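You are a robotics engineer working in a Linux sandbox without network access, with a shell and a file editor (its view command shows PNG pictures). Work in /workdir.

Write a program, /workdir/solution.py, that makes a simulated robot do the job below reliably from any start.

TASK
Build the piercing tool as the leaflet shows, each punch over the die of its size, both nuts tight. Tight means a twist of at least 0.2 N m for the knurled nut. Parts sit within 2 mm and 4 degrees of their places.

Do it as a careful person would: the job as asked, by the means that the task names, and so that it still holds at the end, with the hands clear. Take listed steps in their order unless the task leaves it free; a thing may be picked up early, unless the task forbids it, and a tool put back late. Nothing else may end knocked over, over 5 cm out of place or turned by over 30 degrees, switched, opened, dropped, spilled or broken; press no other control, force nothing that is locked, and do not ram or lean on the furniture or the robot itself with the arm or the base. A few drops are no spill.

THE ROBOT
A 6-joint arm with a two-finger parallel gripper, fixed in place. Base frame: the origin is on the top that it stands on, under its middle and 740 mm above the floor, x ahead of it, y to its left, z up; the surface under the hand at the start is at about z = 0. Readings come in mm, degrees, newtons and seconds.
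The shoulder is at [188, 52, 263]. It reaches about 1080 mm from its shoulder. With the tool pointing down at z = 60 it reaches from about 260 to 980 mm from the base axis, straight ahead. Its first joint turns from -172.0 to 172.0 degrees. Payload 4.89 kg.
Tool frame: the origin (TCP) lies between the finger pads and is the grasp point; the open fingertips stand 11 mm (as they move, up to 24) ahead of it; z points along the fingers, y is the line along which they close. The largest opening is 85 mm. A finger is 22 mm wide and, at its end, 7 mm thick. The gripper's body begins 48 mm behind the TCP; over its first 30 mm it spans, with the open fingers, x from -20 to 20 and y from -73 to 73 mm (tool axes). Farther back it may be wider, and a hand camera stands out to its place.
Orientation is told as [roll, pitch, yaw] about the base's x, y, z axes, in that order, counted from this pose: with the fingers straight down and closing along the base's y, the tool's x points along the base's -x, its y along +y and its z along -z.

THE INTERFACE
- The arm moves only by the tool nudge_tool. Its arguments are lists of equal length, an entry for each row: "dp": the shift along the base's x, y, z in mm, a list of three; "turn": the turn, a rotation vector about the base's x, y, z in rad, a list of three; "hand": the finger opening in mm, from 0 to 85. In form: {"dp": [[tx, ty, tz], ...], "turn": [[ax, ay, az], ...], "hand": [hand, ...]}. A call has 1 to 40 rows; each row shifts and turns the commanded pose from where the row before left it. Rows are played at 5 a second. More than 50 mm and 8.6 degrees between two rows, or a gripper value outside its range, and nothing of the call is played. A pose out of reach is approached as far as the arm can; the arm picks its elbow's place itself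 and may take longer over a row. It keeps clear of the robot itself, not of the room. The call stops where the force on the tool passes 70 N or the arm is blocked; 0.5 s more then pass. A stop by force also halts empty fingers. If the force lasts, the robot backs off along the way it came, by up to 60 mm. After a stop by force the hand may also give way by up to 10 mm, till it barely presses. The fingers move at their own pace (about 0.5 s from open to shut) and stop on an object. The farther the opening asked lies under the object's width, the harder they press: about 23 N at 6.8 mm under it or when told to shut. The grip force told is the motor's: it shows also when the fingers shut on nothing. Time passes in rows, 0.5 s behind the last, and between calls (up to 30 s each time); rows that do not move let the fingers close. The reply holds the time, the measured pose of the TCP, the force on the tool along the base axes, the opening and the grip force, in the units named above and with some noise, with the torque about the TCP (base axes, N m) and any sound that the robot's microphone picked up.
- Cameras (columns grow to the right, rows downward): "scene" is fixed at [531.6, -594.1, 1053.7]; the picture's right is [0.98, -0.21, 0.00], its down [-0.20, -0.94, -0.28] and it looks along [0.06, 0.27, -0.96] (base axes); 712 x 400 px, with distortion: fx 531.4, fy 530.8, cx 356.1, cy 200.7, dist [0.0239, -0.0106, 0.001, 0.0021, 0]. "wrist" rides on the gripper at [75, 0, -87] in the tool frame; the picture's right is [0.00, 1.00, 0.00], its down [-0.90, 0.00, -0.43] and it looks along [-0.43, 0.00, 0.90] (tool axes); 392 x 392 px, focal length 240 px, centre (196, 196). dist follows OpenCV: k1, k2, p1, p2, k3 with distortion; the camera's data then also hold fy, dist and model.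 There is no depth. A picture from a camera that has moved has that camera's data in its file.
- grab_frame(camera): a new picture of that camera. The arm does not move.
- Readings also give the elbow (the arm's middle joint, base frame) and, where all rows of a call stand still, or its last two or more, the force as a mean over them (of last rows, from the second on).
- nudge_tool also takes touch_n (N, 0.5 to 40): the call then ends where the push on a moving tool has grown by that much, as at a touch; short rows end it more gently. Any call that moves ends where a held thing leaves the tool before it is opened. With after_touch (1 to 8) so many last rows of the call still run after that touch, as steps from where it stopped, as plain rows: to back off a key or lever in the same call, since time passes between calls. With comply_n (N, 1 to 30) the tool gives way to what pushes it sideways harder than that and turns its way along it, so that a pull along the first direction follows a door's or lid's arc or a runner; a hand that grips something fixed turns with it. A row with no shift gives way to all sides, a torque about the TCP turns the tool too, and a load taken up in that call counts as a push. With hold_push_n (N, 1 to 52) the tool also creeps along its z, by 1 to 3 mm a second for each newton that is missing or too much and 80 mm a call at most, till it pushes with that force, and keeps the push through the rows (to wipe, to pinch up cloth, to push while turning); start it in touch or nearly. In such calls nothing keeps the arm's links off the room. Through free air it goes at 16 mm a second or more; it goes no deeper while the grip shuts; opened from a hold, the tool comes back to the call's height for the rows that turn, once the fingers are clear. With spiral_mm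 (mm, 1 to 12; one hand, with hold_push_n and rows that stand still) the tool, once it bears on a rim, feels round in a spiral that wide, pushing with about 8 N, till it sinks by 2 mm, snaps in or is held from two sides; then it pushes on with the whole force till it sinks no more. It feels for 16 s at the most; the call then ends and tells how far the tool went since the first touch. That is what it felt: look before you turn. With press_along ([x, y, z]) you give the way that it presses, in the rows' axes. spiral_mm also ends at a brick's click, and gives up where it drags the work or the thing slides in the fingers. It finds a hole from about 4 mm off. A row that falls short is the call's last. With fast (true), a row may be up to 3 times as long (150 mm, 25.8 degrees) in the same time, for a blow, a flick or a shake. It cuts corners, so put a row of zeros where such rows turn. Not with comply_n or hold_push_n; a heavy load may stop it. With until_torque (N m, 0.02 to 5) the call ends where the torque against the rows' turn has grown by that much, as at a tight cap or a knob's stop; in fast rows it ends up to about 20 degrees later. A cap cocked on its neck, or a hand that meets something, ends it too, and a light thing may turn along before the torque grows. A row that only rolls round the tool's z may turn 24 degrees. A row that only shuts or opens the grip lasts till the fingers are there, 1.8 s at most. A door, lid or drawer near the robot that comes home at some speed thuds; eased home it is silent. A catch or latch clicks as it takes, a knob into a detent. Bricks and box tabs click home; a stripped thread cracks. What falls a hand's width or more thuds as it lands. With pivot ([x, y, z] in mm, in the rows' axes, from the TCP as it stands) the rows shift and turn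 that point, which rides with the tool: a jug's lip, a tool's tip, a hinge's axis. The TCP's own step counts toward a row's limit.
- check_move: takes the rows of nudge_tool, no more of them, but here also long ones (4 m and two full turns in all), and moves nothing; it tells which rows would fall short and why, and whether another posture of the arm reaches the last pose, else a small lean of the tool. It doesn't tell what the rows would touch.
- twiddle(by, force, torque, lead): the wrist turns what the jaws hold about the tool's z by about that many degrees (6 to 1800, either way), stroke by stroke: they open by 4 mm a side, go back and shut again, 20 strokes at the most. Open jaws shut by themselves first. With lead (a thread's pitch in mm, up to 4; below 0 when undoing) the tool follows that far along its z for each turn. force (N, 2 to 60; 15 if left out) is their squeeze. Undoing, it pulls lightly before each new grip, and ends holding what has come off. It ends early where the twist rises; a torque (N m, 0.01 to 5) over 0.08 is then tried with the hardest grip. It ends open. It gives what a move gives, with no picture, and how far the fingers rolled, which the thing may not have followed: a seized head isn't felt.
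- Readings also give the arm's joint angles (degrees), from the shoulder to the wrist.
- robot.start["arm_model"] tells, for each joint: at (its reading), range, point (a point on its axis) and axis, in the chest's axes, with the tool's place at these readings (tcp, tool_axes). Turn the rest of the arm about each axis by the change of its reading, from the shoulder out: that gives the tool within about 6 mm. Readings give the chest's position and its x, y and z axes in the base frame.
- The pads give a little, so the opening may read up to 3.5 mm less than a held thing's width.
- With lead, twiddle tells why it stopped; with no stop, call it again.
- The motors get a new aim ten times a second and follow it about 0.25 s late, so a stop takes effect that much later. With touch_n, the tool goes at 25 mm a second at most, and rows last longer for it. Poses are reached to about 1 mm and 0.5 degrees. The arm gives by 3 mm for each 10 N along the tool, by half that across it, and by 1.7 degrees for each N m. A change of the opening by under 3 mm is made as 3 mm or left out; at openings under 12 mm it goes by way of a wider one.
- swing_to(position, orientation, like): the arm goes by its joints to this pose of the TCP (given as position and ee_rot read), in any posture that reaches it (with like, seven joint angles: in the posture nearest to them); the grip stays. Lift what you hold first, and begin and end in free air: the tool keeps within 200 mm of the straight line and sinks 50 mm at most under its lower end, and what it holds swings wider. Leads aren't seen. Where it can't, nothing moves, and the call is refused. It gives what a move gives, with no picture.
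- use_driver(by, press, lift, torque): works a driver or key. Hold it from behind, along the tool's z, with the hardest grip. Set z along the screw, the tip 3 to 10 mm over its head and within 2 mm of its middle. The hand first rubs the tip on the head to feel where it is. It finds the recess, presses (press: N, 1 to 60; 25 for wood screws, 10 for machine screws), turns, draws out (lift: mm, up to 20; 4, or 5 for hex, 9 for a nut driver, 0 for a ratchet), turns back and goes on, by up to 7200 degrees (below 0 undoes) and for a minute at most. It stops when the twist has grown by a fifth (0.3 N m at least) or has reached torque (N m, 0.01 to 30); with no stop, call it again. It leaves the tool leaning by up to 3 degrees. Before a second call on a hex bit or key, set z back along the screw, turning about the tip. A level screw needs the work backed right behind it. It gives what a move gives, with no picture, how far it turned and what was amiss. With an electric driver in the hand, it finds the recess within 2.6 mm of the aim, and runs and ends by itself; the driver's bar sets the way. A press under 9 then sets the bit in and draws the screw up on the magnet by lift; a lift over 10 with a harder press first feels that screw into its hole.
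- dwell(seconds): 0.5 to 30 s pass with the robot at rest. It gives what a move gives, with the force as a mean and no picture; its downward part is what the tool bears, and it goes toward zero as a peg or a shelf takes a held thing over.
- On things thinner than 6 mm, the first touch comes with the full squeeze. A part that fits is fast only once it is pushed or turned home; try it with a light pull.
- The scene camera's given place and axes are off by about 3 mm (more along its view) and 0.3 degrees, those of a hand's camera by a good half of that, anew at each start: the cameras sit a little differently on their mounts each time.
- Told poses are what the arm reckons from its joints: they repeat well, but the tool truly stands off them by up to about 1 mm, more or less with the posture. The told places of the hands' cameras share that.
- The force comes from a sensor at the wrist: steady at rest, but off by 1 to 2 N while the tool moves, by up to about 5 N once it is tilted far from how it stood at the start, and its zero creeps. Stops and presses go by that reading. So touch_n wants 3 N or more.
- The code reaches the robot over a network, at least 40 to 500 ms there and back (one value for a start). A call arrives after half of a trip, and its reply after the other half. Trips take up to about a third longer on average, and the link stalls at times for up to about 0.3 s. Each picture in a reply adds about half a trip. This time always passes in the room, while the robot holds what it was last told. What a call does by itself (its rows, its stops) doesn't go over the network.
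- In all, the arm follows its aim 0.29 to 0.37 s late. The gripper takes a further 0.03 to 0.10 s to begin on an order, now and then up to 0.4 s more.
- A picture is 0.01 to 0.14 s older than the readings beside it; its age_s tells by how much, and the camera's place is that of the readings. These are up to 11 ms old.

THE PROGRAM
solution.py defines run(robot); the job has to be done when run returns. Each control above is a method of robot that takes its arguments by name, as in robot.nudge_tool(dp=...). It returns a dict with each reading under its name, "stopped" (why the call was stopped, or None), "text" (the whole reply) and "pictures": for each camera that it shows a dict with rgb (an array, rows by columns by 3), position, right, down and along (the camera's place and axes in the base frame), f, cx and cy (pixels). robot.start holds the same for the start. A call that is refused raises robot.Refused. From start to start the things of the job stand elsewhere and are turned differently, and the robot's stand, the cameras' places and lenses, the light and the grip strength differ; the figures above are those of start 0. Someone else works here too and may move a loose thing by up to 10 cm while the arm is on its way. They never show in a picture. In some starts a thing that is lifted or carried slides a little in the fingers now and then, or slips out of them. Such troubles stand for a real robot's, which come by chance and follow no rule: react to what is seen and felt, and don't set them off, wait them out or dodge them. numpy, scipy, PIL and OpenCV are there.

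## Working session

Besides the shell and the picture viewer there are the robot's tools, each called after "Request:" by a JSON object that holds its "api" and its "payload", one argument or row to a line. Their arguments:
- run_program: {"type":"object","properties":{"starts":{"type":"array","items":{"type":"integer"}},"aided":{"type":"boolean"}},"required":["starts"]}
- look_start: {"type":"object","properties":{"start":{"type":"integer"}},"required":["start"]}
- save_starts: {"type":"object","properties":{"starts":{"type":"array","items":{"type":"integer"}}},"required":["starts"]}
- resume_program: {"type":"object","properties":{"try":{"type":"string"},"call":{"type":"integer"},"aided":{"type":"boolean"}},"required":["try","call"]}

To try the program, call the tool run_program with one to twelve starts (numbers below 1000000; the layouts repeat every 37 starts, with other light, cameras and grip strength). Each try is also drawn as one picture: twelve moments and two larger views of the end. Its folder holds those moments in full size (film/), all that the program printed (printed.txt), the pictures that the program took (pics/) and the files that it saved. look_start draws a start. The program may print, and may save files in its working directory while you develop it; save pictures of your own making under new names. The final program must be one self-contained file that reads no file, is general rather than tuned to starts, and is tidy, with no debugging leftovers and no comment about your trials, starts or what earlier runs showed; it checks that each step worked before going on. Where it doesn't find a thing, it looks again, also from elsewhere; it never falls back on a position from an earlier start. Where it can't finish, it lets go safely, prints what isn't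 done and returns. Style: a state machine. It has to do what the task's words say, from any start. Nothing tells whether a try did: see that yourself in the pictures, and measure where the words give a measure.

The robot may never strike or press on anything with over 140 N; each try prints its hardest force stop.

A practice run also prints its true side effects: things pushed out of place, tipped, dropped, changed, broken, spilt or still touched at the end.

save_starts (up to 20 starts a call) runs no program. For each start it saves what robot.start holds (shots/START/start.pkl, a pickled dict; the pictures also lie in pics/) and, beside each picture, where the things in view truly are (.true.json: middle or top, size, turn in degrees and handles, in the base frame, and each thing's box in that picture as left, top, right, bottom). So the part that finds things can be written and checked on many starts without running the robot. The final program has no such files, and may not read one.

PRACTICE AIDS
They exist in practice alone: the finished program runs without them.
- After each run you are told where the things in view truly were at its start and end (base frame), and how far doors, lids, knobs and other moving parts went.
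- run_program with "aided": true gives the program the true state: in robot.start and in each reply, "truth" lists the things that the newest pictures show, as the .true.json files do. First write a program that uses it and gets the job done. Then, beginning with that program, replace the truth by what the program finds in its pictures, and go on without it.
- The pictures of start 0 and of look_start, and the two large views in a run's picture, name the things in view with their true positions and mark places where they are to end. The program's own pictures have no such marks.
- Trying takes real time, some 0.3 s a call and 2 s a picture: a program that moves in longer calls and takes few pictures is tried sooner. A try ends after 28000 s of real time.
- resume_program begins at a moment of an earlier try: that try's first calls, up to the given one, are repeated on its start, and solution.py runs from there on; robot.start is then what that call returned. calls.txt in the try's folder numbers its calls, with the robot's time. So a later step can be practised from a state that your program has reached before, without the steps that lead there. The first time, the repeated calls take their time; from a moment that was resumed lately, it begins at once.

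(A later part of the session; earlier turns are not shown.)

```bash
cd /workdir && cat src/d_arm.py src/e_grips.py
```

```text
# ---------------------------------------------------------------- the robot's shape

SHOULDER = np.array([60.0, 0.0, 263.0])
UPPER_ARM, FOREARM, SIDE_STEP, WRIST, HAND = 425.0, 392.0, 134.0, 100.0, 242.0
JOINT_LOW = np.array([-165, -90, 12, -60, 25, -171])
JOINT_HIGH = np.array([165, 107, 161, 268, 155, 171])
TOOL_DOWN = frame(np.diag([-1.0, 1.0, -1.0]))
CAMERA = frame(np.array([(0, 1, 0), (-0.9032, 0, -0.4292), (-0.4292, 0, 0.9032)]).T, (75, 0, -87.5))
STAND = [Solid.box((-120, 160), (-210, 130), (68, 100)), Solid.rod(110, 0, 70),
         Solid.rod(78, 100, 335, x=SHOULDER[0]), Solid.rod(45, 100, 900, -85, -165)]
OPEN = 85.0
SQUEEZE = 28.0
FINGER_HALF = 11.0
TRAVEL_GAP = 66.0


def fingertip(opening):
    """How far the fingertips stand ahead of the TCP."""
    return float(np.sqrt(57.5 ** 2 - (opening / 2 - 5.7) ** 2) - 33.0)


def hand_solids(opening):
    """The fingers and the palm, in the tool frame."""
    tip, y = fingertip(opening), opening / 2
    solids = [Solid.box((-20, 20), (-26, 26), (-75, -48))]
    for side in (-1, 1):
        solids += [Solid.box((-11, 11), (side * y, side * (y + 7)), (tip - 38, tip)),
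                   Solid.box((-8, 8), (side * (y + 6), side * (y + 13)), (tip - 38, tip - 5))]
        for a, b, half in (((y + 9, tip - 42), (13, -77), 20), ((y + 9, tip - 42), (y + 26, tip - 49), 14),
                           ((y + 26, tip - 49), (62, -90), 14)):
            a, b = np.array([0, side * a[0], a[1]]), np.array([0, side * b[0], b[1]])
            solids.append(Solid(moved(swing(UP, b - a), (a + b) / 2), (half, 7, np.linalg.norm(b - a) / 2 + 6)))
    return solids


def hand_balls(opening):
    """Balls (x, y, z, radius) that fill out the hand, with room to spare behind the fingers."""
    tip, y = fingertip(opening), opening / 2
    balls = [(0, 0, z, 46) for z in range(-125, -280, -30)]
    balls += [(82, 0, -98, 26), (56, 0, -114, 14), (0, 0, -96, 44)]
    balls += [(-42, v, z, 20) for v in (-8, 8) for z in (-90, -108)]
    balls += [(x, v, -60, 14) for x in (-9, 9) for v in (-14, 0, 14)]
    for side in (-1, 1):
        balls += [(x, side * (y + out), tip - back, 0) for x in (-11, -5.5, 0, 5.5, 11)
                  for out, back in ((0, 0), (3.5, 0), (7.5, 0), (7.5, 8), (7.5, 16), (7.5, 26), (0, 12))]
        balls += [(x, side * (y + 7), tip - back, 6) for x in (-3, 3) for back in (13, 22, 31)]
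        for t in np.linspace(0, 1, 4):
            for (v0, z0), (v1, z1), x in (((y + 9, tip - 42), (13, -77), 13), ((y + 26, tip - 49), (62, -90), 7)):
                balls += [(s * x, side * (v0 + t * (v1 - v0)), z0 + t * (z1 - z0), 10) for s in (-1, 1)]
    return np.array(balls, float)


def posture(poses):
    """For tool poses: joint angles, the wrist's second axis and balls that fill out the arm."""
    poses = np.reshape(poses, (-1, 4, 4))
    x, z = poses[:, :3, 0], poses[:, :3, 2]
    centre = poses[:, :3, 3] - HAND * z - SHOULDER
    base = (np.arctan2(centre[:, 1], centre[:, 0])
            - np.arcsin(np.minimum(SIDE_STEP / np.hypot(centre[:, 0], centre[:, 1]), 1)))
    out = np.c_[np.cos(base), np.sin(base), np.zeros(len(base))]
    side = np.cross(UP, out)
    axis = unit(np.cross(z, side))
    wrist = centre - WRIST * axis
    far, high = (wrist * out).sum(1), wrist[:, 2]
    bend = np.arccos(np.clip((far ** 2 + high ** 2 - UPPER_ARM ** 2 - FOREARM ** 2)
                             / (2 * UPPER_ARM * FOREARM), -1, 1))
    lean = np.arctan2(far, high) - np.arctan2(FOREARM * np.sin(bend), UPPER_ARM + FOREARM * np.cos(bend))
    pitch = lean + bend + np.arctan2(axis[:, 2], (axis * out).sum(1))
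    roll = np.arctan2((np.cross(x, axis) * z).sum(1), -(x * axis).sum(1))
    joints = np.degrees(np.c_[base, lean, bend, pitch, np.arccos((z * side).sum(1)), roll])
    elbow = UPPER_ARM * (np.sin(lean)[:, None] * out + np.cos(lean)[:, None] * UP)
    end = wrist - SIDE_STEP * side
    links = [(wrist - 15 * axis, centre, 4, 45), (end - 13 * side, wrist, 5, 45),
             (elbow + 7 * side, end + 7 * side, 12, 44), (elbow + 27 * side, elbow + 147 * side, 4, 60),
             (138 * side, 138 * side + 0.15 * elbow, 3, 56), (138 * side + 0.85 * elbow, 138 * side + elbow, 3, 56),
             (138 * side + 0.2 * elbow, 138 * side + 0.8 * elbow, 15, 38)]
    balls = [np.c_[SHOULDER + a + t * (b - a), np.full(len(base), radius)]
             for a, b, count, radius in links for t in np.linspace(0, 1, count)]
    return joints, axis, np.stack(balls, 1)


def in_reach(poses):
    joints = posture(poses)[0]
    return ((joints > JOINT_LOW) & (joints < JOINT_HIGH)).all(1)


def gaps(poses, opening, obstacles, load=()):
    """For tool poses: the gaps from the arm, hand and load to the bench and to each obstacle."""
    poses = np.reshape(poses, (-1, 4, 4))
    solids = [*obstacles, *STAND]
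    table = np.full((len(poses), len(solids) + 1), -np.inf)
    able = in_reach(poses)
    if not able.any():
        return table
    poses = poses[able]
    hand = np.vstack([hand_balls(opening), *load])
    points = np.einsum("nij,kj->nki", poses[:, :3, :3], hand[:, :3]) + poses[:, None, :3, 3]
    arm = posture(poses)[2]
    least = np.full((len(poses), len(solids) + 1), 40.0)
    for where, radius, among in ((points, hand[:, 3], solids), (arm[..., :3], arm[0, :, 3], obstacles)):
        least[:, -1] = np.minimum(least[:, -1], (where[..., 2] - radius).min(1))
        low, high = (where - radius[:, None]).min(1) - 40, (where + radius[:, None]).max(1) + 40
        for k, solid in enumerate(among):
            hull = solid.hull()
            near = ((hull.min(0) < high) & (hull.max(0) > low)).all(1)
            least[near, k] = np.minimum(least[near, k], (solid.distance(where[near]) - radius).min(1))
    table[able] = least
    return table


def room(poses, opening, obstacles, load=()):
    return gaps(poses, opening, obstacles, load).min(1)


def underside(pose, opening, load=()):
    """The height of the lowest point of the hand and its load."""
    balls = np.vstack([hand_balls(opening), *load])
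    return float((apply(pose, balls[:, :3])[:, 2] - balls[:, 3]).min())


def straight(a, b, step=45.0):
    """Poses along a straight line from a to b, without a."""
    rotation = Rotation.from_matrix(b[:3, :3] @ a[:3, :3].T).as_rotvec()
    count = int(np.ceil(max(apart(a, b) / step, np.degrees(np.linalg.norm(rotation)) / 8, 1e-6)))
    return [frame(cv2.Rodrigues(t * rotation)[0] @ a[:3, :3], (1 - t) * a[:3, 3] + t * b[:3, 3])
            for t in np.arange(1, count + 1) / count]


def around(a, b):
    """Poses from a to b, without a, that pass round the base and keep the wrist off its stops."""
    ends = []
    for pose in (a, b):
        x, y, z = pose[:3, 3] - SHOULDER
        bearing = np.degrees(np.arctan2(y, x))
        ends.append(np.r_[bearing, np.hypot(x, y), z, posture(pose)[0][0, 5],
                          turn("z", -bearing)[:3, :3] @ pose[:3, 2]])
    poses = []
    for t in np.linspace(0, 1, 61):
        bearing, far, z, roll, *way = (1 - t) * ends[0] + t * ends[1]
        pose = moved(turn("z", bearing) @ shift(far, 0, z) @ swing(-UP, way) @ TOOL_DOWN, SHOULDER)
        poses.append(pose @ turn("z", roll - posture(pose)[0][0, 5]))
    kept = [a]
    for pose, after in zip(poses[1:], poses[2:]):
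        if len(straight(kept[-1], after)) > 1:
            kept += straight(kept[-1], pose)
    return kept[1:] + straight(kept[-1], b)


def raised(pose, height, opening, obstacles, load=(), slant=0.0):
    """The pose lifted to that height, as close to that outward slant as the arm's reach and the obstacles allow."""
    out = unit((pose[:3, 3] - SHOULDER) * (1, 1, 0))
    rise = max(height - pose[2, 3], 0)
    need = np.clip(room(pose, opening, obstacles, load)[0] - 1, -40, 8)
    slants = sorted((0, -0.3, 0.3, -0.6, 0.6, -1, 1, -1.5, 2), key=lambda other: abs(other - slant))
    options = [moved(pose, rise * (UP + other * out)) for other in slants]
    for option in options:
        if room(straight(pose, option, 25), opening, obstacles, load).min() >= need:
            return option
    return options[int(in_reach(options).argmax())]


def way_out(pose, opening, obstacles, load=()):
    """The poses that lead sideways from under whatever bars the way up; mostly there are none."""
    need = np.clip(room(pose, opening, obstacles, load)[0] - 1, -40, 8)
    for step in [np.zeros(3), *(apply(turn("z", way), (far, 0, 0)) for far in (25, 50, 80) for way in range(0, 360, 45))]:
        aside = moved(pose, step)
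        top = raised(aside, pose[2, 3] + 100, opening, obstacles, load)
        if room(straight(pose, aside, 10) + straight(aside, top, 15), opening, obstacles, load).min() >= need:
            return straight(pose, aside, 15) if step.any() else []
    return []


def route(start, goal, opening, obstacles, load, slant):
    """The poses of the lowest clear way up, across and down, else of the widest; None if there is none."""
    def gap(leg):
        return room(leg, opening, obstacles, load).min()

    leave, arrive = np.minimum(room([start, goal], opening, obstacles, load) - 1, 8)
    low = max(pose[2, 3] + TRAVEL_GAP - underside(pose, opening, load) for pose in (start, goal))
    widest, way = 1.0, None
    for height in low + np.array([0, 25, 50, 80, 120, 170, 230, 300]):
        a, b = (raised(pose, height, opening, obstacles, load, slant) for pose in (start, goal))
        up, across, down = straight(start, a, 30), around(a, b), straight(b, goal, 30)
        width = gap([a, *across])
        if width > widest + 1 and gap(up) >= leave and gap(down) >= max(arrive, 0):
            widest = width
            way = (up if apart(start, a) > 1 else []) + across + (down if apart(b, goal) > 1 else [])
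        if widest > 16:
            break
    return way


def vantages(target, distance, roll):
    """Tool poses that show the target amid the hand camera's clear field, best first."""
    x, y, _ = target - SHOULDER
    towards = shift(*target) @ turn("z", np.degrees(np.arctan2(y, x)))
    behind = TOOL_DOWN @ shift(z=-distance) @ turn("x", -14) @ inverse(CAMERA)
    ways = [(lean, spin) for lean in (0, 12, -12, 24, -24, 36, -36, 48) for spin in ALL_ROUND]
    poses = np.array([towards @ turn("y", -lean) @ turn("z", spin) @ behind for lean, spin in ways])
    cost = np.abs(np.array(ways)[:, 0]) / 12 + np.abs(posture(poses)[0][:, 5] - roll) / 40
    return poses[np.argsort(cost)]


# ---------------------------------------------------------------- moving

class Setback(Exception):
    """A step did not work out; the job decides what to try next."""


class Arm:
    """The robot's controls, in terms of poses."""

    def __init__(self, robot):
        self.robot, self.reading = robot, robot.start
        self.hand = OPEN
        self.mount = np.eye(4)

    @property
    def pose(self):
        axes = Rotation.from_euler("xyz", self.reading["ee_rot"], degrees=True).as_matrix()
        return frame(axes @ TOOL_DOWN[:3, :3], self.reading["position"])

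    @property
    def opening(self):
        return self.reading["opening"]

    @property
    def roll(self):
        return self.reading["joint angles"][-1]

    def rows(self, poses):
        """The shifts and turns that lead from here through the poses."""
        steps = list(zip([self.pose, *poses], poses))
        return ([(b[:3, 3] - a[:3, 3]).tolist() for a, b in steps],
                [Rotation.from_matrix(b[:3, :3] @ a[:3, :3].T).as_rotvec().tolist() for a, b in steps])

    def play(self, shifts, turns=None, rest=0, **options):
        """Play rows and then so many still ones; tell why the robot stopped, if it did."""
        still = [[0.0, 0.0, 0.0]]
        turns = still * len(shifts) if turns is None else turns
        shifts = [[float(v) for v in row] for row in shifts] + still * rest
        turns = [[float(v) for v in row] for row in turns] + still * rest
        for first in range(0, len(shifts), 40):
            some = slice(first, first + 40)
            self.reading = self.robot.nudge_tool(
                dp=shifts[some], turn=turns[some], hand=[float(self.hand)] * len(shifts[some]), **options)
            if self.reading["stopped"]:
                return self.reading["stopped"]
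        return None

    def follow(self, poses, rest=1, **options):
        return self.play(*self.rows(poses), rest=rest, **options)

    def can_follow(self, poses):
        poses = poses[::-(len(poses) // 40 + 1)][::-1]
        shifts, turns = self.rows(poses)
        answer = self.robot.check_move(dp=shifts, turn=turns, hand=[float(self.hand)] * len(shifts))
        return "would fall short" not in answer["text"]

    def travel(self, goals, obstacles, load=(), beyond=None):
        """Go to the first goal with a clear way to it and a pose in reach beyond; tell which, or None."""
        opening = max(self.hand, self.opening)
        out = way_out(self.pose, opening, obstacles, load)
        for index, goal in enumerate(goals):
            for slant in (0, 1, 2):
                path = route([self.pose, *out][-1], goal, opening, obstacles, load, slant)
                if path is None:
                    break
                if self.can_follow(out + path + ([] if beyond is None else [beyond[index]])):
                    self.go(out + path)
                    return index
        return None

    def go(self, path, **options):
        stopped = self.follow(path, **options)
        if not stopped and 1.5 < apart(self.pose, path[-1]) < 15:
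            stopped = self.follow(straight(self.pose, path[-1]), **options)
        if stopped or apart(self.pose, path[-1]) > 4:
            raise Setback(stopped or "the arm fell short")

    def set_hand(self, opening, rest=3):
        self.hand = float(np.clip(opening, 0, OPEN))
        return self.play([], rest=rest)

    def twiddle(self, degrees, lead, torque):
        """Turn what is between the fingers; tell how far they rolled, and the twist that they came up against."""
        self.reading = self.robot.twiddle(by=float(degrees), force=SQUEEZE, lead=lead, torque=torque)
        self.hand, stopped = self.opening, self.reading["stopped"] or ""
        short_of = re.search(r"at about ([\d.]+) N m", stopped)
        if stopped and not short_of and "torque" not in stopped:
            raise Setback(stopped)
        return self.reading["fingers rolled"], float(short_of[1]) if short_of else torque if stopped else 0.0

    def look(self, camera="wrist"):
        picture = self.robot.grab_frame(camera=camera)["pictures"][camera]
        hand = placed(hand_solids(self.opening), self.pose)
        if camera == "wrist":
            return View({**picture, "position": (self.pose @ CAMERA)[:3, 3]}, hand, self.mount)
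        balls = np.vstack([posture(self.pose)[2][0], *(
            np.r_[apply(self.pose, ball[:3]), ball[3]] for ball in hand_balls(self.opening) if ball[3] > 15)])
        return View(picture, hand + STAND + [Solid.rod(r, z - r, z + r, x, y) for x, y, z, r in balls])


# ---------------------------------------------------------------- grips

LEANS = (0, 10, -10, 20, -20, 30, -30, 38, -38, 45, -45, 55, -55, 90, -90)
WIDE, NARROW = 14.0, 8.0
DRAW = 30.0


@dataclass
class Grip:
    """Where the tool takes a part, how that then lies in its frame, and whether it can be seated so."""

    tool: np.ndarray
    held: np.ndarray
    opening: float
    direct: bool
    cost: float


def grip_frame(shape, hold, lean, depth=np.inf):
    """The leaning tool in a part's frame.

    The fingers' lowest corner is at the hold, and their leading one at most the depth past the axis.
    """
    corner = FINGER_HALF * (np.cos(np.radians(lean)) + abs(np.sin(np.radians(lean))))
    return (shift(np.sign(lean) * max(corner - depth, 0), 0, hold + corner) @ turn("y", lean) @ TOOL_DOWN
            @ shift(z=FINGER_HALF - fingertip(shape.width)))


def purchase(shape, tool):
    """How many mm of a round part the pads bear on, for a tool pose in its frame."""
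    heights = np.arange(shape.neck, shape.height - min(shape.chamfer, 1), 0.25)
    x, _, z = apply(inverse(tool), heights[:, None] * UP).T
    return 0.25 * np.sum((np.abs(x) < FINGER_HALF) & (np.abs(z - fingertip(shape.width) + 18) < 18))


def grip_frames(part, lean):
    """The tool poses in a part's frame that give a firm hold with that lean, and what speaks against them."""
    shape = part.shape
    if isinstance(shape, Plate):
        return [(spin @ grip_frame(shape, hold, lean), rank)
                for rank, hold in enumerate(shape.holds) for spin in spun(np.eye(4), (0, 180))]
    way, holds = (shape.flipped, (1.5,)) if part.pose[2, 2] < -0.7 else (np.eye(4), shape.holds)
    depths = (np.inf, shape.radius - 1.3) if lean else (np.inf,)
    frames = [(way @ grip_frame(shape, hold, lean, depth), rank + 2 * shallow)
              for rank, hold in enumerate(holds) for shallow, depth in enumerate(depths)]
    return [(tool, cost + max(7 - purchase(shape, tool), 0)) for tool, cost in frames if purchase(shape, tool) > 3]


def rests(held):
    """The poses in which a held part may be set down: upright, lying or, failing these, as it hangs."""
    shape = held.shape
    hanging = Thing(shape, TOOL_DOWN @ held.pose)
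    poses = list(shape.rests) if held.score > LOST else []
    poses += [moved(hanging.pose, -np.r_[hanging.middle[:2], hanging.floor])]
    drops = [max(1.5 - underside(pose @ inverse(held.pose), shape.width + NARROW), 0) for pose in poses]
    return [moved(pose, drop * UP) for pose, drop in zip(poses, drops) if drop < 4 or pose is poses[-1]]


def load_of(thing):
    """Points (as balls without radius) that fill out a thing."""
    grids = [apply(solid.pose, np.stack(np.meshgrid(
        *(np.linspace(-half, half, int(half / 8) + 2) for half in solid.half)), -1).reshape(-1, 3))
        for solid in thing.solids]
    return [np.c_[grid, np.zeros(len(grid))] for grid in grids]


def drawbacks(poses, opening, obstacles, roll=None, least=0.8):
    """What speaks against tool poses that are reached from above; infinite where they lack the least gap."""
    poses = np.reshape(poses, (-1, 4, 4))
    cost = np.zeros(len(poses))
    for rise in (0, 0.4 * DRAW, DRAW):
        fits = np.isfinite(cost)
        table = gaps(shift(z=rise) @ poses[fits], opening, obstacles)
        cost[fits] += np.where(table.min(1) > least, (np.maximum(7 - table, 0) ** 2).sum(1) / 15, np.inf)
    joints = posture(poses)[0]
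    margin = np.minimum(joints - JOINT_LOW, JOINT_HIGH - joints).min(1)
    return cost + 4 * ramp(-margin, -18, 0) + (0 if roll is None else np.abs(joints[:, 5] - roll) / 150)


def placings(held, places, obstacles, roll=None, least=-1.2):
    """Those of the places where a held thing can be put, with their costs, best first."""
    tools = [place @ inverse(held.pose) for place in places]
    costs = drawbacks(tools, held.shape.width + NARROW, obstacles, roll, least)
    return [(places[k], costs[k]) for k in np.argsort(costs) if np.isfinite(costs[k])]


def onward_cost(part, held, place, obstacles):
    """Whether a part held so can be seated, and the cost of that or of first setting it down better."""
    ways = placings(held, place @ held.shape.twins, obstacles, least=0.8)
    if ways:
        return True, ways[0][1]
    stands, *lies = (underside(rest @ inverse(held.pose), held.shape.width) > 1 for rest in held.shape.rests)
    up = part.pose[2, 2]
    return False, 25 if stands else 35 if any(lies) and up < -0.4 else 50 if up < 0.7 else np.inf


def grips(part, place, obstacles, roll, leans=LEANS):
    """The ways to take a part that is to go to that place, best first."""
    shape, found = part.shape, []
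    spins = part.pose[None]
    if isinstance(shape, Turned):
        spins = part.pose @ shape.twins
        spins = spins[(np.abs(spins[:, 2, 1]) < 0.14) & ((spins[:, 2, 2] > -0.7) | (shape.neck > 0))]
    for lean in leans:
        if sum(grip.direct and grip.cost < abs(lean) / 8 + 3 for grip in found) >= 2:
            break
        for tool, cost in grip_frames(part, lean):
            wide, narrow = (drawbacks(spins @ tool, shape.width + gap, obstacles + part.solids, roll)
                            for gap in (WIDE, NARROW))
            costs = np.minimum(wide, narrow + 1) + abs(lean) / 8 + cost
            if np.isfinite(costs).any():
                direct, onward = onward_cost(part, Thing(shape, inverse(tool)), place, obstacles)
                openings = shape.width + np.where(wide < narrow + 1, WIDE, NARROW)
                found += [Grip(spins[k] @ tool, inverse(tool), openings[k], direct, costs[k] + onward)
                          for k in np.flatnonzero(np.isfinite(costs + onward))]
    return sorted(found, key=lambda grip: grip.cost)


def bare_spots(spots, shape, obstacles, hand):
    """The few spots that leave most room round a part and are easy to reach, best first."""
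    free = np.min([solid.distance(spots + 10 * UP) for solid in obstacles + STAND], 0)
    far = np.linalg.norm((spots - SHOULDER)[:, :2], axis=1)
    merit = (np.minimum(free, 70 + shape.width) - 0.3 * np.maximum(np.abs(far - 600) - 170, 0)
             - 0.02 * np.linalg.norm(spots - hand[:3, 3], axis=1))
    chosen = []
    while len(chosen) < 5:
        chosen.append(spots[merit.argmax()])
        merit -= 25 * ramp(-np.linalg.norm(spots - chosen[-1], axis=1), -90, -30)
    return chosen


def layings(held, spots, seat, obstacles, roll):
    """Places for a held part on these spots, best first; if it has to lie, then so that a leaning hand can take it."""
    def cost(way):
        onward = grips(Thing(held.shape, way[0]), seat, obstacles, roll, (45, -45))
        return way[1] + (onward[0].cost if onward else 100)

    places = []
    for rest in rests(held):
        ways = [placings(held, spun(shift(*spot), ALL_ROUND[::2]) @ rest, obstacles, roll, 0.8) for spot in spots]
        if rest[2, 2] < 0.7 and not places:
            places += [place for place, _ in sorted(sum(ways, []), key=cost)[:10]]
        else:
            places += [place for some in ways for place, _ in some[:2]]
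    return places


def by_ends(part):
    """Whether a part lies on its side and is short enough to be pinched by its ends."""
    return abs(part.pose[2, 2]) < 0.8 and isinstance(part.shape, Turned) and part.shape.height < 60


def escapes(part, obstacles, towards):
    """The shifts that slide a part into the open, best first; a long round one has to go along its axis."""
    rim = np.vstack([solid.hull() for solid in part.solids])
    points = np.vstack([rim, *((rim + np.roll(rim, k, 0)) / 2 for k in range(1, 8))])
    points[:, 2] = part.middle[2]
    solids = [solid for solid in [*obstacles, *STAND] if solid.hull()[:, 2].max() > part.floor + 3]

    def merit(step):
        way, far = np.linspace(0, 1, 9), np.linalg.norm(step)
        free = np.array([min(solid.distance(points + t * step).min() for solid in solids) for t in way])
        rubbing = min(free[0], 3) - (free + 0.05 * far * way).min()
        return min(free[-1], 30) - 3 * max(rubbing, 0) - 0.1 * far + 0.04 * step @ unit(towards - part.middle)

    rolls = abs(part.pose[2, 2]) < 0.5 and not by_ends(part)
    ahead, ways = (unit(part.pose[:3, 2] * (1, 1, 0)), (0, 180)) if rolls else (np.eye(3)[0], ALL_ROUND)
    steps = [apply(turn("z", way), far * ahead) for way in ways for far in (30, 55, 80, 110, 140)]
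    return sorted(steps, key=merit, reverse=True)


def drags(part, opening, step, obstacles, roll):
    """Tool poses that make that step with the fingertips on top of a part, or at its ends; best first."""
    top = part.middle[2] + part.shape.height / 2 if part.pose[2, 2] > 0.9 else part.ceiling
    level, spins = (part.floor + 2, (90, 270)) if by_ends(part) else (top, ALL_ROUND)
    axis = turn("z", np.degrees(np.arctan2(part.pose[1, 2], part.pose[0, 2])))
    spins = spun(shift(*part.middle[:2], level + fingertip(opening)) @ axis, spins) @ TOOL_DOWN
    tools = np.vstack([spins @ shift(offset) for offset in (0, 4, -4, 7, -7)])
    costs = drawbacks(tools, opening, obstacles, roll) + drawbacks(shift(*step) @ tools, opening, obstacles)
    costs += np.linalg.norm((tools[:, :3, 3] - part.middle)[:, :2], axis=1)
    return [tools[k] for k in np.argsort(costs) if np.isfinite(costs[k])]


def hover(tool, opening, height, obstacles):
    """The pose over a grip from which the hand, clear of that height, looks at the part."""
    rise = max(TRAVEL_GAP, height + 22) - underside(tool, opening)
    return raised(moved(tool, np.clip(rise, 0, DRAW) * UP), tool[2, 3] + rise, opening, obstacles)
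```

```bash
cd /workdir && cat ed.py t_g.py && cat src/zz_dev.py && ls runs | tail -15 && cat src/c_bench.py
```

```text
class Ed:
    def __init__(s,f): s.f='/workdir/src/'+f+'.py'; s.s=open(s.f).read()
    def sub(s,a,b):
        assert s.s.count(a)==1,(s.s.count(a),a); s.s=s.s.replace(a,b); return s.save()
    def between(s,a,b,new):
        i=s.s.index(a); j=s.s.index(b,i); s.s=s.s[:i]+new+s.s[j:]; return s.save()
    def save(s): open(s.f,'w').write(s.s); return s
from dev import *; import core as C, sys, time
np.set_printoptions(precision=1,suppress=True,linewidth=200)
run,n=sys.argv[1].split(':'); e=[e for e in getlog(run) if e['n']>=int(n)][0]
arm,v,b,h=unpack(e); job=C.Job(Fake(e)); job.arm,job.bench=arm,b
print(e['n'],e['tag'],[(t.shape.name,t.middle) for t in b.things])
for part in b.candidates(job.seat.shape) or [thing(e['part'])]:
    obstacles=b.solids(part); t0=time.time()
    G=C.grips(part,job.seat_pose,obstacles,arm.roll); print(part.middle,part.pose[:3,2].round(2),len(G),time.time()-t0)
    for g in G[:8]: print('  ',round(g.cost,1),g.direct,g.tool[:3,2].round(2),g.tool[:3,3])
    shape=part.shape; spins=part.pose@shape.twins
    spins = spins[(np.abs(spins[:, 2, 1]) < 0.14) & ((spins[:, 2, 2] > -0.7) | (shape.neck > 0))]
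    names=['bench']; 
    owners=[t.shape.name for t in b.things if t is not part for s in t.solids]+['self']*len(part.solids)+['stand']*4+['bench']
    for lean in C.LEANS:
        for tool,cost in C.grip_frames(part,lean):
            T=C.gaps(spins@tool,shape.width+C.NARROW,obstacles+part.solids)
            k=T.min(1).argmax()
            print(lean,cost,'purch',C.purchase(shape,tool),'best gap',T[k].min().round(1),owners[T[k].argmin()],(spins[k]@tool)[:3,2].round(2),C.onward_cost(part,C.Thing(shape,C.inverse(tool)),job.seat_pose,obstacles) if T[k].min()>-3 else '')


import pickle, time, sys, traceback
np.set_printoptions(precision=1, suppress=True, linewidth=200)
class Tap:
    def __init__(s, robot):
        s.r = robot; s.start = robot.start; s.Refused = robot.Refused; s.last = robot.start; s.log = []; s.tag = ''; s.n = 0; s.f = open('trace.txt', 'w'); s.job = None; s.moves = []; s.seen = []
    def say(s, *a):
        print(*a, file=s.f, flush=True)
    def __getattr__(s, name):
        def call(**k):
            s.n += 1
            o = getattr(s.r, name)(**k)
            if name == 'grab_frame':
                j = s.job; T = lambda t: t and (t.shape.name, t.pose.copy(), t.score)
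                s.log.append(dict(n=s.n, tag=s.tag, cam=k['camera'], pic=o['pictures'][k['camera']], truth=o.get('truth'), mount=j.arm.mount.copy(),
                    state={a: b for a, b in s.last.items() if a not in ('pictures', 'text', 'truth')}, held=T(j.held), place=j.place, part=T(j.part),
                    mistaken=list(j.bench.mistaken), loose=[T(t) for t in j.bench.loose], built=[T(t) for t in j.bench.built], fixtures=[T(t) for t in j.bench.fixtures]))
            elif name != 'check_move':
                s.last = o
                s.moves.append(dict(n=s.n, tag=s.tag, name=name, args=k, **{a: b for a, b in o.items() if a not in ('pictures', 'truth')}))
                extra = {a: b for a, b in k.items() if a not in ('dp', 'turn', 'hand')}
                heard = [l for l in o['text'].split('\n') if l.startswith('heard')]
                st = (o['stopped'] or '').replace('the force on the tool changed by as much as was asked', 'touch').split('; the commanded')[0]
                if o['stopped'] or (extra and s.tag != 'pick') or heard:
                    s.say(f"      #{s.n} {name[:5]} {list(extra.values())} pos {o['position']} F {o['ft_force']} o {o['opening']} g {o['grip_force']} {o.get('fingers rolled', '')} | {st[:110]} {heard or ''}")
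            elif 'would fall short' in o['text']: s.say('      check', o['text'][:140].replace('\n', ' '))
            return o
        return call

def true_of(tap, thing, pose):
    T = [t for t in (tap.log[-1]['truth'] or []) if t['name'] == thing.shape.name]
    if not T: return ''
    h = STUD_TOP if thing.shape is PUNCH_PLATE else thing.shape.height
    mid = apply(pose, (0, 0, h / 2))
    t = min(T, key=lambda t: np.linalg.norm(mid - t['centre']))
    return f"err {mid - t['centre']} tilt {angle(pose[:3, 2], UP):.1f}/{t['tilt']}"

_located = located; SEEN = []
def located(*a):
    SEEN.append(_located(*a)); return SEEN[-1]

STATES = 'find_bolster find_leaflet calibrate survey next_part approach sight search drag pick stage aim insert release check run_down tighten square recover finish give_up'.split()
def wrap(name):
    f = getattr(Job, name)
    def g(self):
        tap = self.arm.robot; tap.tag = name; n0 = tap.n; before = self.held; del SEEN[:]
        seen = lambda: ' '.join(f"[{t.shape.name.split()[-1]} {t.score:.2f} {t.pose[:3, 3]}]" for t in SEEN)
        try:
            nxt = f(self)
        except Exception as e:
            tap.say(f"  !! {name} #{n0}-{tap.n} t={tap.last['clock']}: {str(e)[:80]} {seen()}" + ('' if isinstance(e, Setback) else 'EXC ' + traceback.format_exc())); raise
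        info = ''
        if name == 'next_part': tap.say(f"== {len(self.bench.built)} {self.seat.shape.name if len(self.bench.built) <= 16 else ''} #{tap.n} t={tap.last['clock']}"); return nxt
        if name == 'find_leaflet': info = [(t.pose[:2, 3], round(t.score, 2)) for t in self.bench.fixtures]
        if name == 'calibrate': info = (self.bolster.pose[:3, 3], self.arm.mount[:3, 3])
        if name == 'survey': info = ([round(t.score, 2) for t in self.bench.fixtures], len(self.bench.loose), ' '.join(f'{t.score:.2f}' for t in self.bench.loose))
        if name == 'search': info = '-' if not self.bench.candidates(self.seat.shape) else [(t.middle, round(t.score, 2), true_of(tap, t, t.pose)) for t in self.bench.candidates(self.seat.shape)]
        if name == 'sight': info = f"{self.part.pose[:3, 3]} {self.part.score:.2f} {true_of(tap, self.part, self.part.pose)} lean {angle(self.grip.tool[:3, 2], -UP):.0f} cost {self.grip.cost:.1f}"
        if name == 'aim' and self.held and tap.log[-1]['n'] > n0:
            d = inverse(before.pose) @ self.held.pose
            info = f"held {self.held.score:.2f} d {self.held.pose[:3, 3] - before.pose[:3, 3]} {angle(d[:3, 2], UP):.1f} {true_of(tap, self.held, self.arm.pose @ self.held.pose)} | {seen()}"
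        if name == 'square': info = [(t['name'][:7], t['centre'], t['yaw']) for t in (tap.log[-1]['truth'] or []) if t['name'] in ('punch plate', 'guide pillar')], [(t.pose[:2, 3], round(np.degrees(np.arctan2(t.pose[1, 0], t.pose[0, 0])), 1)) for t in self.bench.built if t.shape in (BOLSTER, PUNCH_PLATE)]
        if name == 'insert': info = f"short {self.carried.pose[2, 3] - self.place[2, 3]:.1f}"
        if name in ('check', 'tighten', 'run_down'): info = f"{seen()} {true_of(tap, SEEN[0], SEEN[0].pose)}"
        if info or name not in ('approach', 'pick', 'release'): tap.say(f"  {name} #{n0}-{tap.n}", info)
        return nxt
    g.__name__ = name; setattr(Job, name, g)
for _n in STATES:
    if hasattr(Job, _n): wrap(_n)

def run(robot):
    t0 = time.time(); tap = Tap(robot); tap.job = Job(tap)
    try: tap.job.run()
    except Exception: traceback.print_exc(); tap.say(traceback.format_exc())
    tap.say('real', round(time.time() - t0), 'cpu', round(time.process_time()), 'sim', tap.last['clock'])
    pickle.dump(tap.log, open('log.pkl', 'wb')); pickle.dump(tap.moves, open('moves.pkl', 'wb'))
034_start37
035_start37
036_start37
037_start75
037_start76
037_start77
037_start78
037_start79
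037_start80
037_start82
037_start83
037_start89
037_start90
037_start91
037_start92


# ---------------------------------------------------------------- what is where

@dataclass(eq=False)
class Thing:
    """A shape at a pose, with how well the pictures bear that out."""

    shape: object
    pose: np.ndarray
    score: float = 0.0

    @property
    def solids(self):
        return placed(self.shape.solids, self.pose)

    @property
    def middle(self):
        return apply(self.pose, (0, 0, self.shape.height / 2))

    @property
    def floor(self):
        return min(solid.hull()[:, 2].min() for solid in self.solids)

    @property
    def ceiling(self):
        return max(solid.hull()[:, 2].max() for solid in self.solids)


def solids_of(things):
    return [solid for thing in things for solid in thing.solids]


# How far a pose may be off, along (mm) and about (degrees) its three axes
LEVEL = (6, 6, 0.05, 0.02, 0.02, 5)
RESTING = (6, 6, 5, 6, 3, 5)
SEATED = (1.0, 1.0, 0.1, 0.05, 0.05, 0.4)
ON_STUD = (0.4, 0.4, 1.0, 0.05, 0.05, 0.4)
GRIPPED = (0.15, 0.15, 0.4, 0.05, 0.6, 0.05)
SLID = (0.2, 0.15, 2.0, 0.05, 3.0, 0.05)
SURE, FOUND, SITS, LOST = 0.54, 0.42, 0.33, 0.2
COLLAR_SHOWS = 1.2      # a nut on its head has all the edges of an upright one, and more to match


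def showing(views, shape, pose, others):
    """The few views that show the shape best."""
    views = [view for view in views if (np.abs(view.project(pose[:3, 3]) / view.size - 0.5) < 0.6).all()]
    merit = [outline(shape, pose, view, others)[2] * view.scale(pose[:3, 3]) for view in views]
    return [views[k] for k in np.argsort(merit)[::-1][:3] if merit[k] > 0.45 * max(merit)]


def judged(shape, pose, views, others):
    scores, shares = np.array([agreement(shape, pose, view, others) for view in views]).T
    return Thing(shape, pose, float(scores @ shares / max(shares.sum(), 0.6)))


def borne_out(thing, views, others):
    """The thing, marked down where its colour or, if it lies, the grain of its surface is wrong."""
    if isinstance(thing.shape, (Turned, Plate)):
        finish, lengthwise = max(likeness(thing.shape, thing.pose, view, others) for view in views)
        thing.score *= ramp(finish, 0.1, 0.45)
        if abs(thing.pose[2, 2]) < 0.3:
            thing.score *= ramp(-lengthwise if isinstance(thing.shape, Coil) else lengthwise, -0.6, 0.1)
    if thing.shape is NUT and thing.pose[2, 2] < -0.7:
        thing.score *= COLLAR_SHOWS
    return thing


def located(thing, views, slack, others):
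    """The thing as the views show it, close to its pose."""
    pose = fit(thing.shape, thing.pose, views, slack, others)
    return borne_out(judged(thing.shape, pose, views, others), views, others)


def settle(shape, pose, views, others, slack, reach):
    """The thing that fits the views best within reach of that pose, either way round."""
    views = showing(views, shape, pose, others)
    if not views:
        return Thing(shape, pose)
    ways = spun(pose, (0, 180) if isinstance(shape, Plate) else (0,))
    ways = [slide(shape, way, views[0], reach, others)[1] for way in ways]
    if isinstance(shape, Turned):
        basis = shift(*Thing(shape, ways[0]).middle)
        ways = [fit(shape, ways[0], views, slack, others, basis, (2.5, 2, 1.5))]
    else:
        ways = [fit(shape, way, views, slack, others, reaches=(5, 4, 3, 2, 1.5)) for way in ways]
    return borne_out(best(judged(shape, way, views, others) for way in ways), views, others)


def best(things):
    return max(things, key=lambda thing: thing.score, default=None)


def find_fixture(shape, views, centre, reach, others=()):
    """The best match for something that stands level on the bench, or None."""
    plan = Plan(views, centre, reach, shape.height, 4.0, others)
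    found = best(settle(shape, pose, views, others, LEVEL, 20) for pose in find_flat(shape, plan))
    return found if found and found.score > 0.7 * FOUND else None


def lined_up(leaflet, views):
    """The leaflet's pose, moved along it to where its lower corners stand out from the bench."""
    xs = np.arange(-500, 501, 5.0)
    strip = apply(leaflet.pose @ LEAFLET.board, [(x, y, 0) for y in range(15, 80, 15) for x in xs])
    votes = sum(view.sees(strip) * (view.sample(view.colour("print"), view.project(strip))[0] - 0.5) for view in views)
    profile = np.repeat([-1, 1, 0.3, 1, -1], [8, 8, 69, 8, 8])
    return leaflet.pose @ shift(xs[np.convolve(votes.reshape(-1, len(xs)).sum(0), profile, "same").argmax()])


def in_hand(held, tool, view, pushed):
    """The held thing anew, in the tool's frame: as it was gripped, unless the view shows that it slid.

    Unless it was pushed, it can only have slid down.
    """
    def refined(pose, slack):
        return judged(shape, fit(shape, pose, [view], slack, basis=pad), [view], ())

    shape, level = held.shape, unit(np.cross(tool[:3, 1], UP))
    pad = frame(np.c_[level, np.cross(UP, level), UP], apply(tool, (0, 0, fingertip(shape.width) - 5)))
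    slides = [(sink, tilt) for sink in np.arange(-9 if pushed else -1.5, 12, 1.5) for tilt in range(-18, 19, 3)]
    slides += [(sink, side * tilt) for sink in (-3, 0, 3) for side in (-1, 1) for tilt in range(21, 100, 4)]
    guesses = [pad @ shift(z=-sink) @ turn("y", tilt) @ inverse(pad) @ tool @ held.pose for sink, tilt in slides]
    guesses.sort(key=lambda pose: -agreement(shape, pose, view)[0])
    kept, slid = refined(tool @ held.pose, GRIPPED), best(refined(pose, SLID) for pose in guesses[:5])
    change = max(angle(slid.pose[:3, 2], kept.pose[:3, 2]), np.linalg.norm(slid.middle - kept.middle))
    need = 0.1 + kept.score * np.interp(change, (2, 5, 15, 45), (1, 1.35, 1.35, 2))
    found = slid if slid.score > max(need, 0.8 * FOUND) else kept
    return Thing(shape, inverse(tool) @ found.pose, found.score)


def fallen(shape, view, plan_at, level, others):
    """The likeliest poses of a round part that has come to rest anyhow on that level."""
    blobs = find_blobs(shape.finish, plan_at(level + min(shape.height, 25)))
    poses = [moved(way, view.along_sight(blob, level + share * shape.height) * (1, 1, 0) + level * UP)
             for blob in blobs for way, share in ((np.eye(4), 0.9), (shape.flipped, 0.4))[:2 if shape.neck else 1]]
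    yaws = range(0, 360, 15) if shape.height < 40 else [way + off for way in (0, 180) for off in range(-6, 7, 3)]
    for spot in find_flat(shape, plan_at(level + shape.radius), 4):
        for fall in shape.falls:
            matches = [slide(shape, way @ fall, view, 4, others) for way in spun(spot, yaws)]
            matches = [borne_out(Thing(shape, pose, merit), [view], others) for merit, pose in matches]
            poses += [thing.pose for thing in sorted(matches, key=lambda thing: -thing.score)[:2]]
    return poses


def propped(shape, pose, view, others):
    """The likeliest poses of a plate that shows about there, but leans on something."""
    leans = [turn("x", roll) for roll in (-28, -14, 14, 28)] + [turn("y", pitch) for pitch in (-16, -8, 8, 16)]
    matches = []
    for way in (pose @ spin @ lean for spin in spun(np.eye(4), (0, 180)) for lean in leans):
        middle = view.along_sight(pose[:3, 3], way[2, 3] - Thing(shape, way).floor)
        matches.append(slide(shape, frame(way[:3, :3], middle), view, 8, others))
    return [way for _, way in sorted(matches, key=lambda match: -match[0])[:2]]


class Bench:
    """What is known of the bench: its fixtures, the loose parts and the tool built so far."""

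    def __init__(self):
        self.fixtures, self.loose, self.built = [], [], []
        self.sought = None      # the shape that is needed now
        self.mistaken = []      # where it seemed to be, but could not be had

    @property
    def things(self):
        return self.fixtures + self.loose + self.built

    def solids(self, without=None):
        return solids_of(thing for thing in self.things if thing is not without)

    def candidates(self, shape):
        return [thing for thing in self.loose if thing.shape is shape]

    def doubts(self, thing):
        return sum(np.linalg.norm(thing.middle - spot) < 12 for spot in self.mistaken)

    def forget(self, thing):
        self.loose = [other for other in self.loose if other is not thing]
        self.mistaken.append(thing.middle)

    def in_the_way(self, thing):
        """Whether a loose thing lies on the tool."""
        return self.built[0].solids[0].distance(thing.middle * (1, 1, 0) + UP) < 5

    def update(self, views, centre, reach, astray=False):
        """Find anew the loose parts within reach of the centre; if astray, the sought one may lie anyhow."""
        def inside(thing):
            return thing.solids[0].distance(np.r_[centre[:2], thing.middle[2]]) < reach

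        def in_sight(thing):
            share = max(outline(thing.shape, thing.pose, view, self.solids(thing))[2] for view in views)
            return share > (0.3 if thing.shape is self.sought and np.linalg.norm(thing.middle - centre) < 5 else 0.6)

        earlier = [thing for thing in self.loose if inside(thing) and in_sight(thing)]
        self.loose = [thing for thing in self.loose if thing not in earlier]
        for matches in (self.plates(views, centre, reach, earlier, astray), self.in_holder(views),
                        self.turned(views, centre, reach, earlier, astray)):
            self.accept(list(filter(inside, matches)), views)

    def plates(self, views, centre, reach, earlier, astray):
        fixed = solids_of(self.built + [thing for thing in self.fixtures if thing.shape is not RAILS])
        plan = Plan(views, centre, reach + 110, 15.0, 4.0, fixed)
        for shape in filter(self.wanted, PLATES):
            poses = find_flat(shape, plan)
            if astray and shape is self.sought:
                poses += [way for pose in poses for way in propped(shape, pose, views[0], fixed)]
            for pose in [thing.pose for thing in earlier if thing.shape is shape] + poses:
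                yield settle(shape, pose, views, fixed, RESTING, 8)

    def in_holder(self, views):
        for holder in self.fixtures:
            for x, diameter in HOLDER.holes * (holder.shape is HOLDER):
                for shape in filter(self.wanted, (PILLAR, *PUNCHES)):
                    if 0 < diameter - 2 * shape.sections[0][0] < 3:
                        pose = shift(*apply(holder.pose, (x, 0, HOLDER_FLOOR)))
                        yield settle(shape, pose, views, self.solids(), LEVEL, 2)

    def turned(self, views, centre, reach, earlier, astray):
        known = self.solids()
        guesses = [(thing.shape, thing.pose) for thing in earlier if thing.shape in TURNED]
        for view in views:
            plan = Plan([view], view.along_sight(view.eye + view.camera[:3, 2], 15), 330, 15.0, 2.0, known)
            for finish in ("steel", "yellow"):
                for blob in find_blobs(finish, plan):
                    for shape in (shape for shape in TURNED if shape.finish == finish and self.wanted(shape)):
                        pose = shift(*view.along_sight(blob, 0.9 * shape.height)[:2])
                        if not any(other is shape and apart(guess, pose) < 5 for other, guess in guesses):
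                            guesses.append((shape, pose))
        if self.sought is NUT:
            guesses += [(shape, pose @ shape.flipped) for shape, pose in guesses]
        if astray and self.sought in TURNED:
            guesses += [(self.sought, pose) for pose in self.strays(views[0], centre, reach)]
        for shape, pose in guesses:
            if np.linalg.norm(Thing(shape, pose).middle[:2] - centre[:2]) < reach + 30:
                yield settle(shape, pose, views, known, LEVEL, 7 if abs(pose[2, 2]) > 0.9 else 2)

    def strays(self, view, centre, reach):
        """Poses in which the sought round part may lie on the bench, or on top of a plate."""
        shape, known = self.sought, self.solids()
        poses = fallen(shape, view, lambda z: Plan([view], centre, reach + 50, z, 1.5, known), 0, known)
        for plate in (thing for thing in self.things if thing.shape in (BOLSTER, *PLATES)):
            level, body = apply(plate.pose, plate.shape.height * UP)[2], plate.solids[0]
            if body.distance(np.r_[centre[:2], level]) < reach:
                for pose in fallen(shape, view, lambda z: TopPlan(view, plate, z, self.things), level, known):
                    if body.distance(np.r_[Thing(shape, pose).middle[:2], level]) < 8:
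                        poses.append(pose)
        return poses

    def wanted(self, shape):
        """How many parts of that shape are still to be built in."""
        return sum(seat.shape is shape for seat in SEATS[len(self.built) - 1:])

    def need(self, thing):
        """The score that a match has to reach.

        Spare ones have to be sure.  The sought one gets the benefit of the doubt, unless it was mistaken there before.
        """
        spare = len(self.candidates(thing.shape)) >= self.wanted(thing.shape)
        doubts = self.doubts(thing) - 1 if thing.shape is self.sought else 0
        return FOUND - 0.1 * isinstance(thing.shape, Coil) + 0.12 * spare + 0.07 * doubts

    def accept(self, things, views):
        """Take in the best matches that lie neither in nor behind others."""
        fixed, known = solids_of(self.built), len(self.loose)
        for thing in sorted(things, key=lambda thing: self.need(thing) - thing.score):
            if isinstance(thing.shape, Plate) and any(other.shape is thing.shape for other in self.loose[known:]):
                continue
            need = self.need(thing)
            others = solids_of(self.loose)
            if thing.score > need and all(solid.distance(thing.middle) > 4 for solid in others + fixed):
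                shown = showing(views, thing.shape, thing.pose, others)
                if shown and judged(thing.shape, thing.pose, shown, others).score > 0.8 * need:
                    self.loose.append(thing)
```

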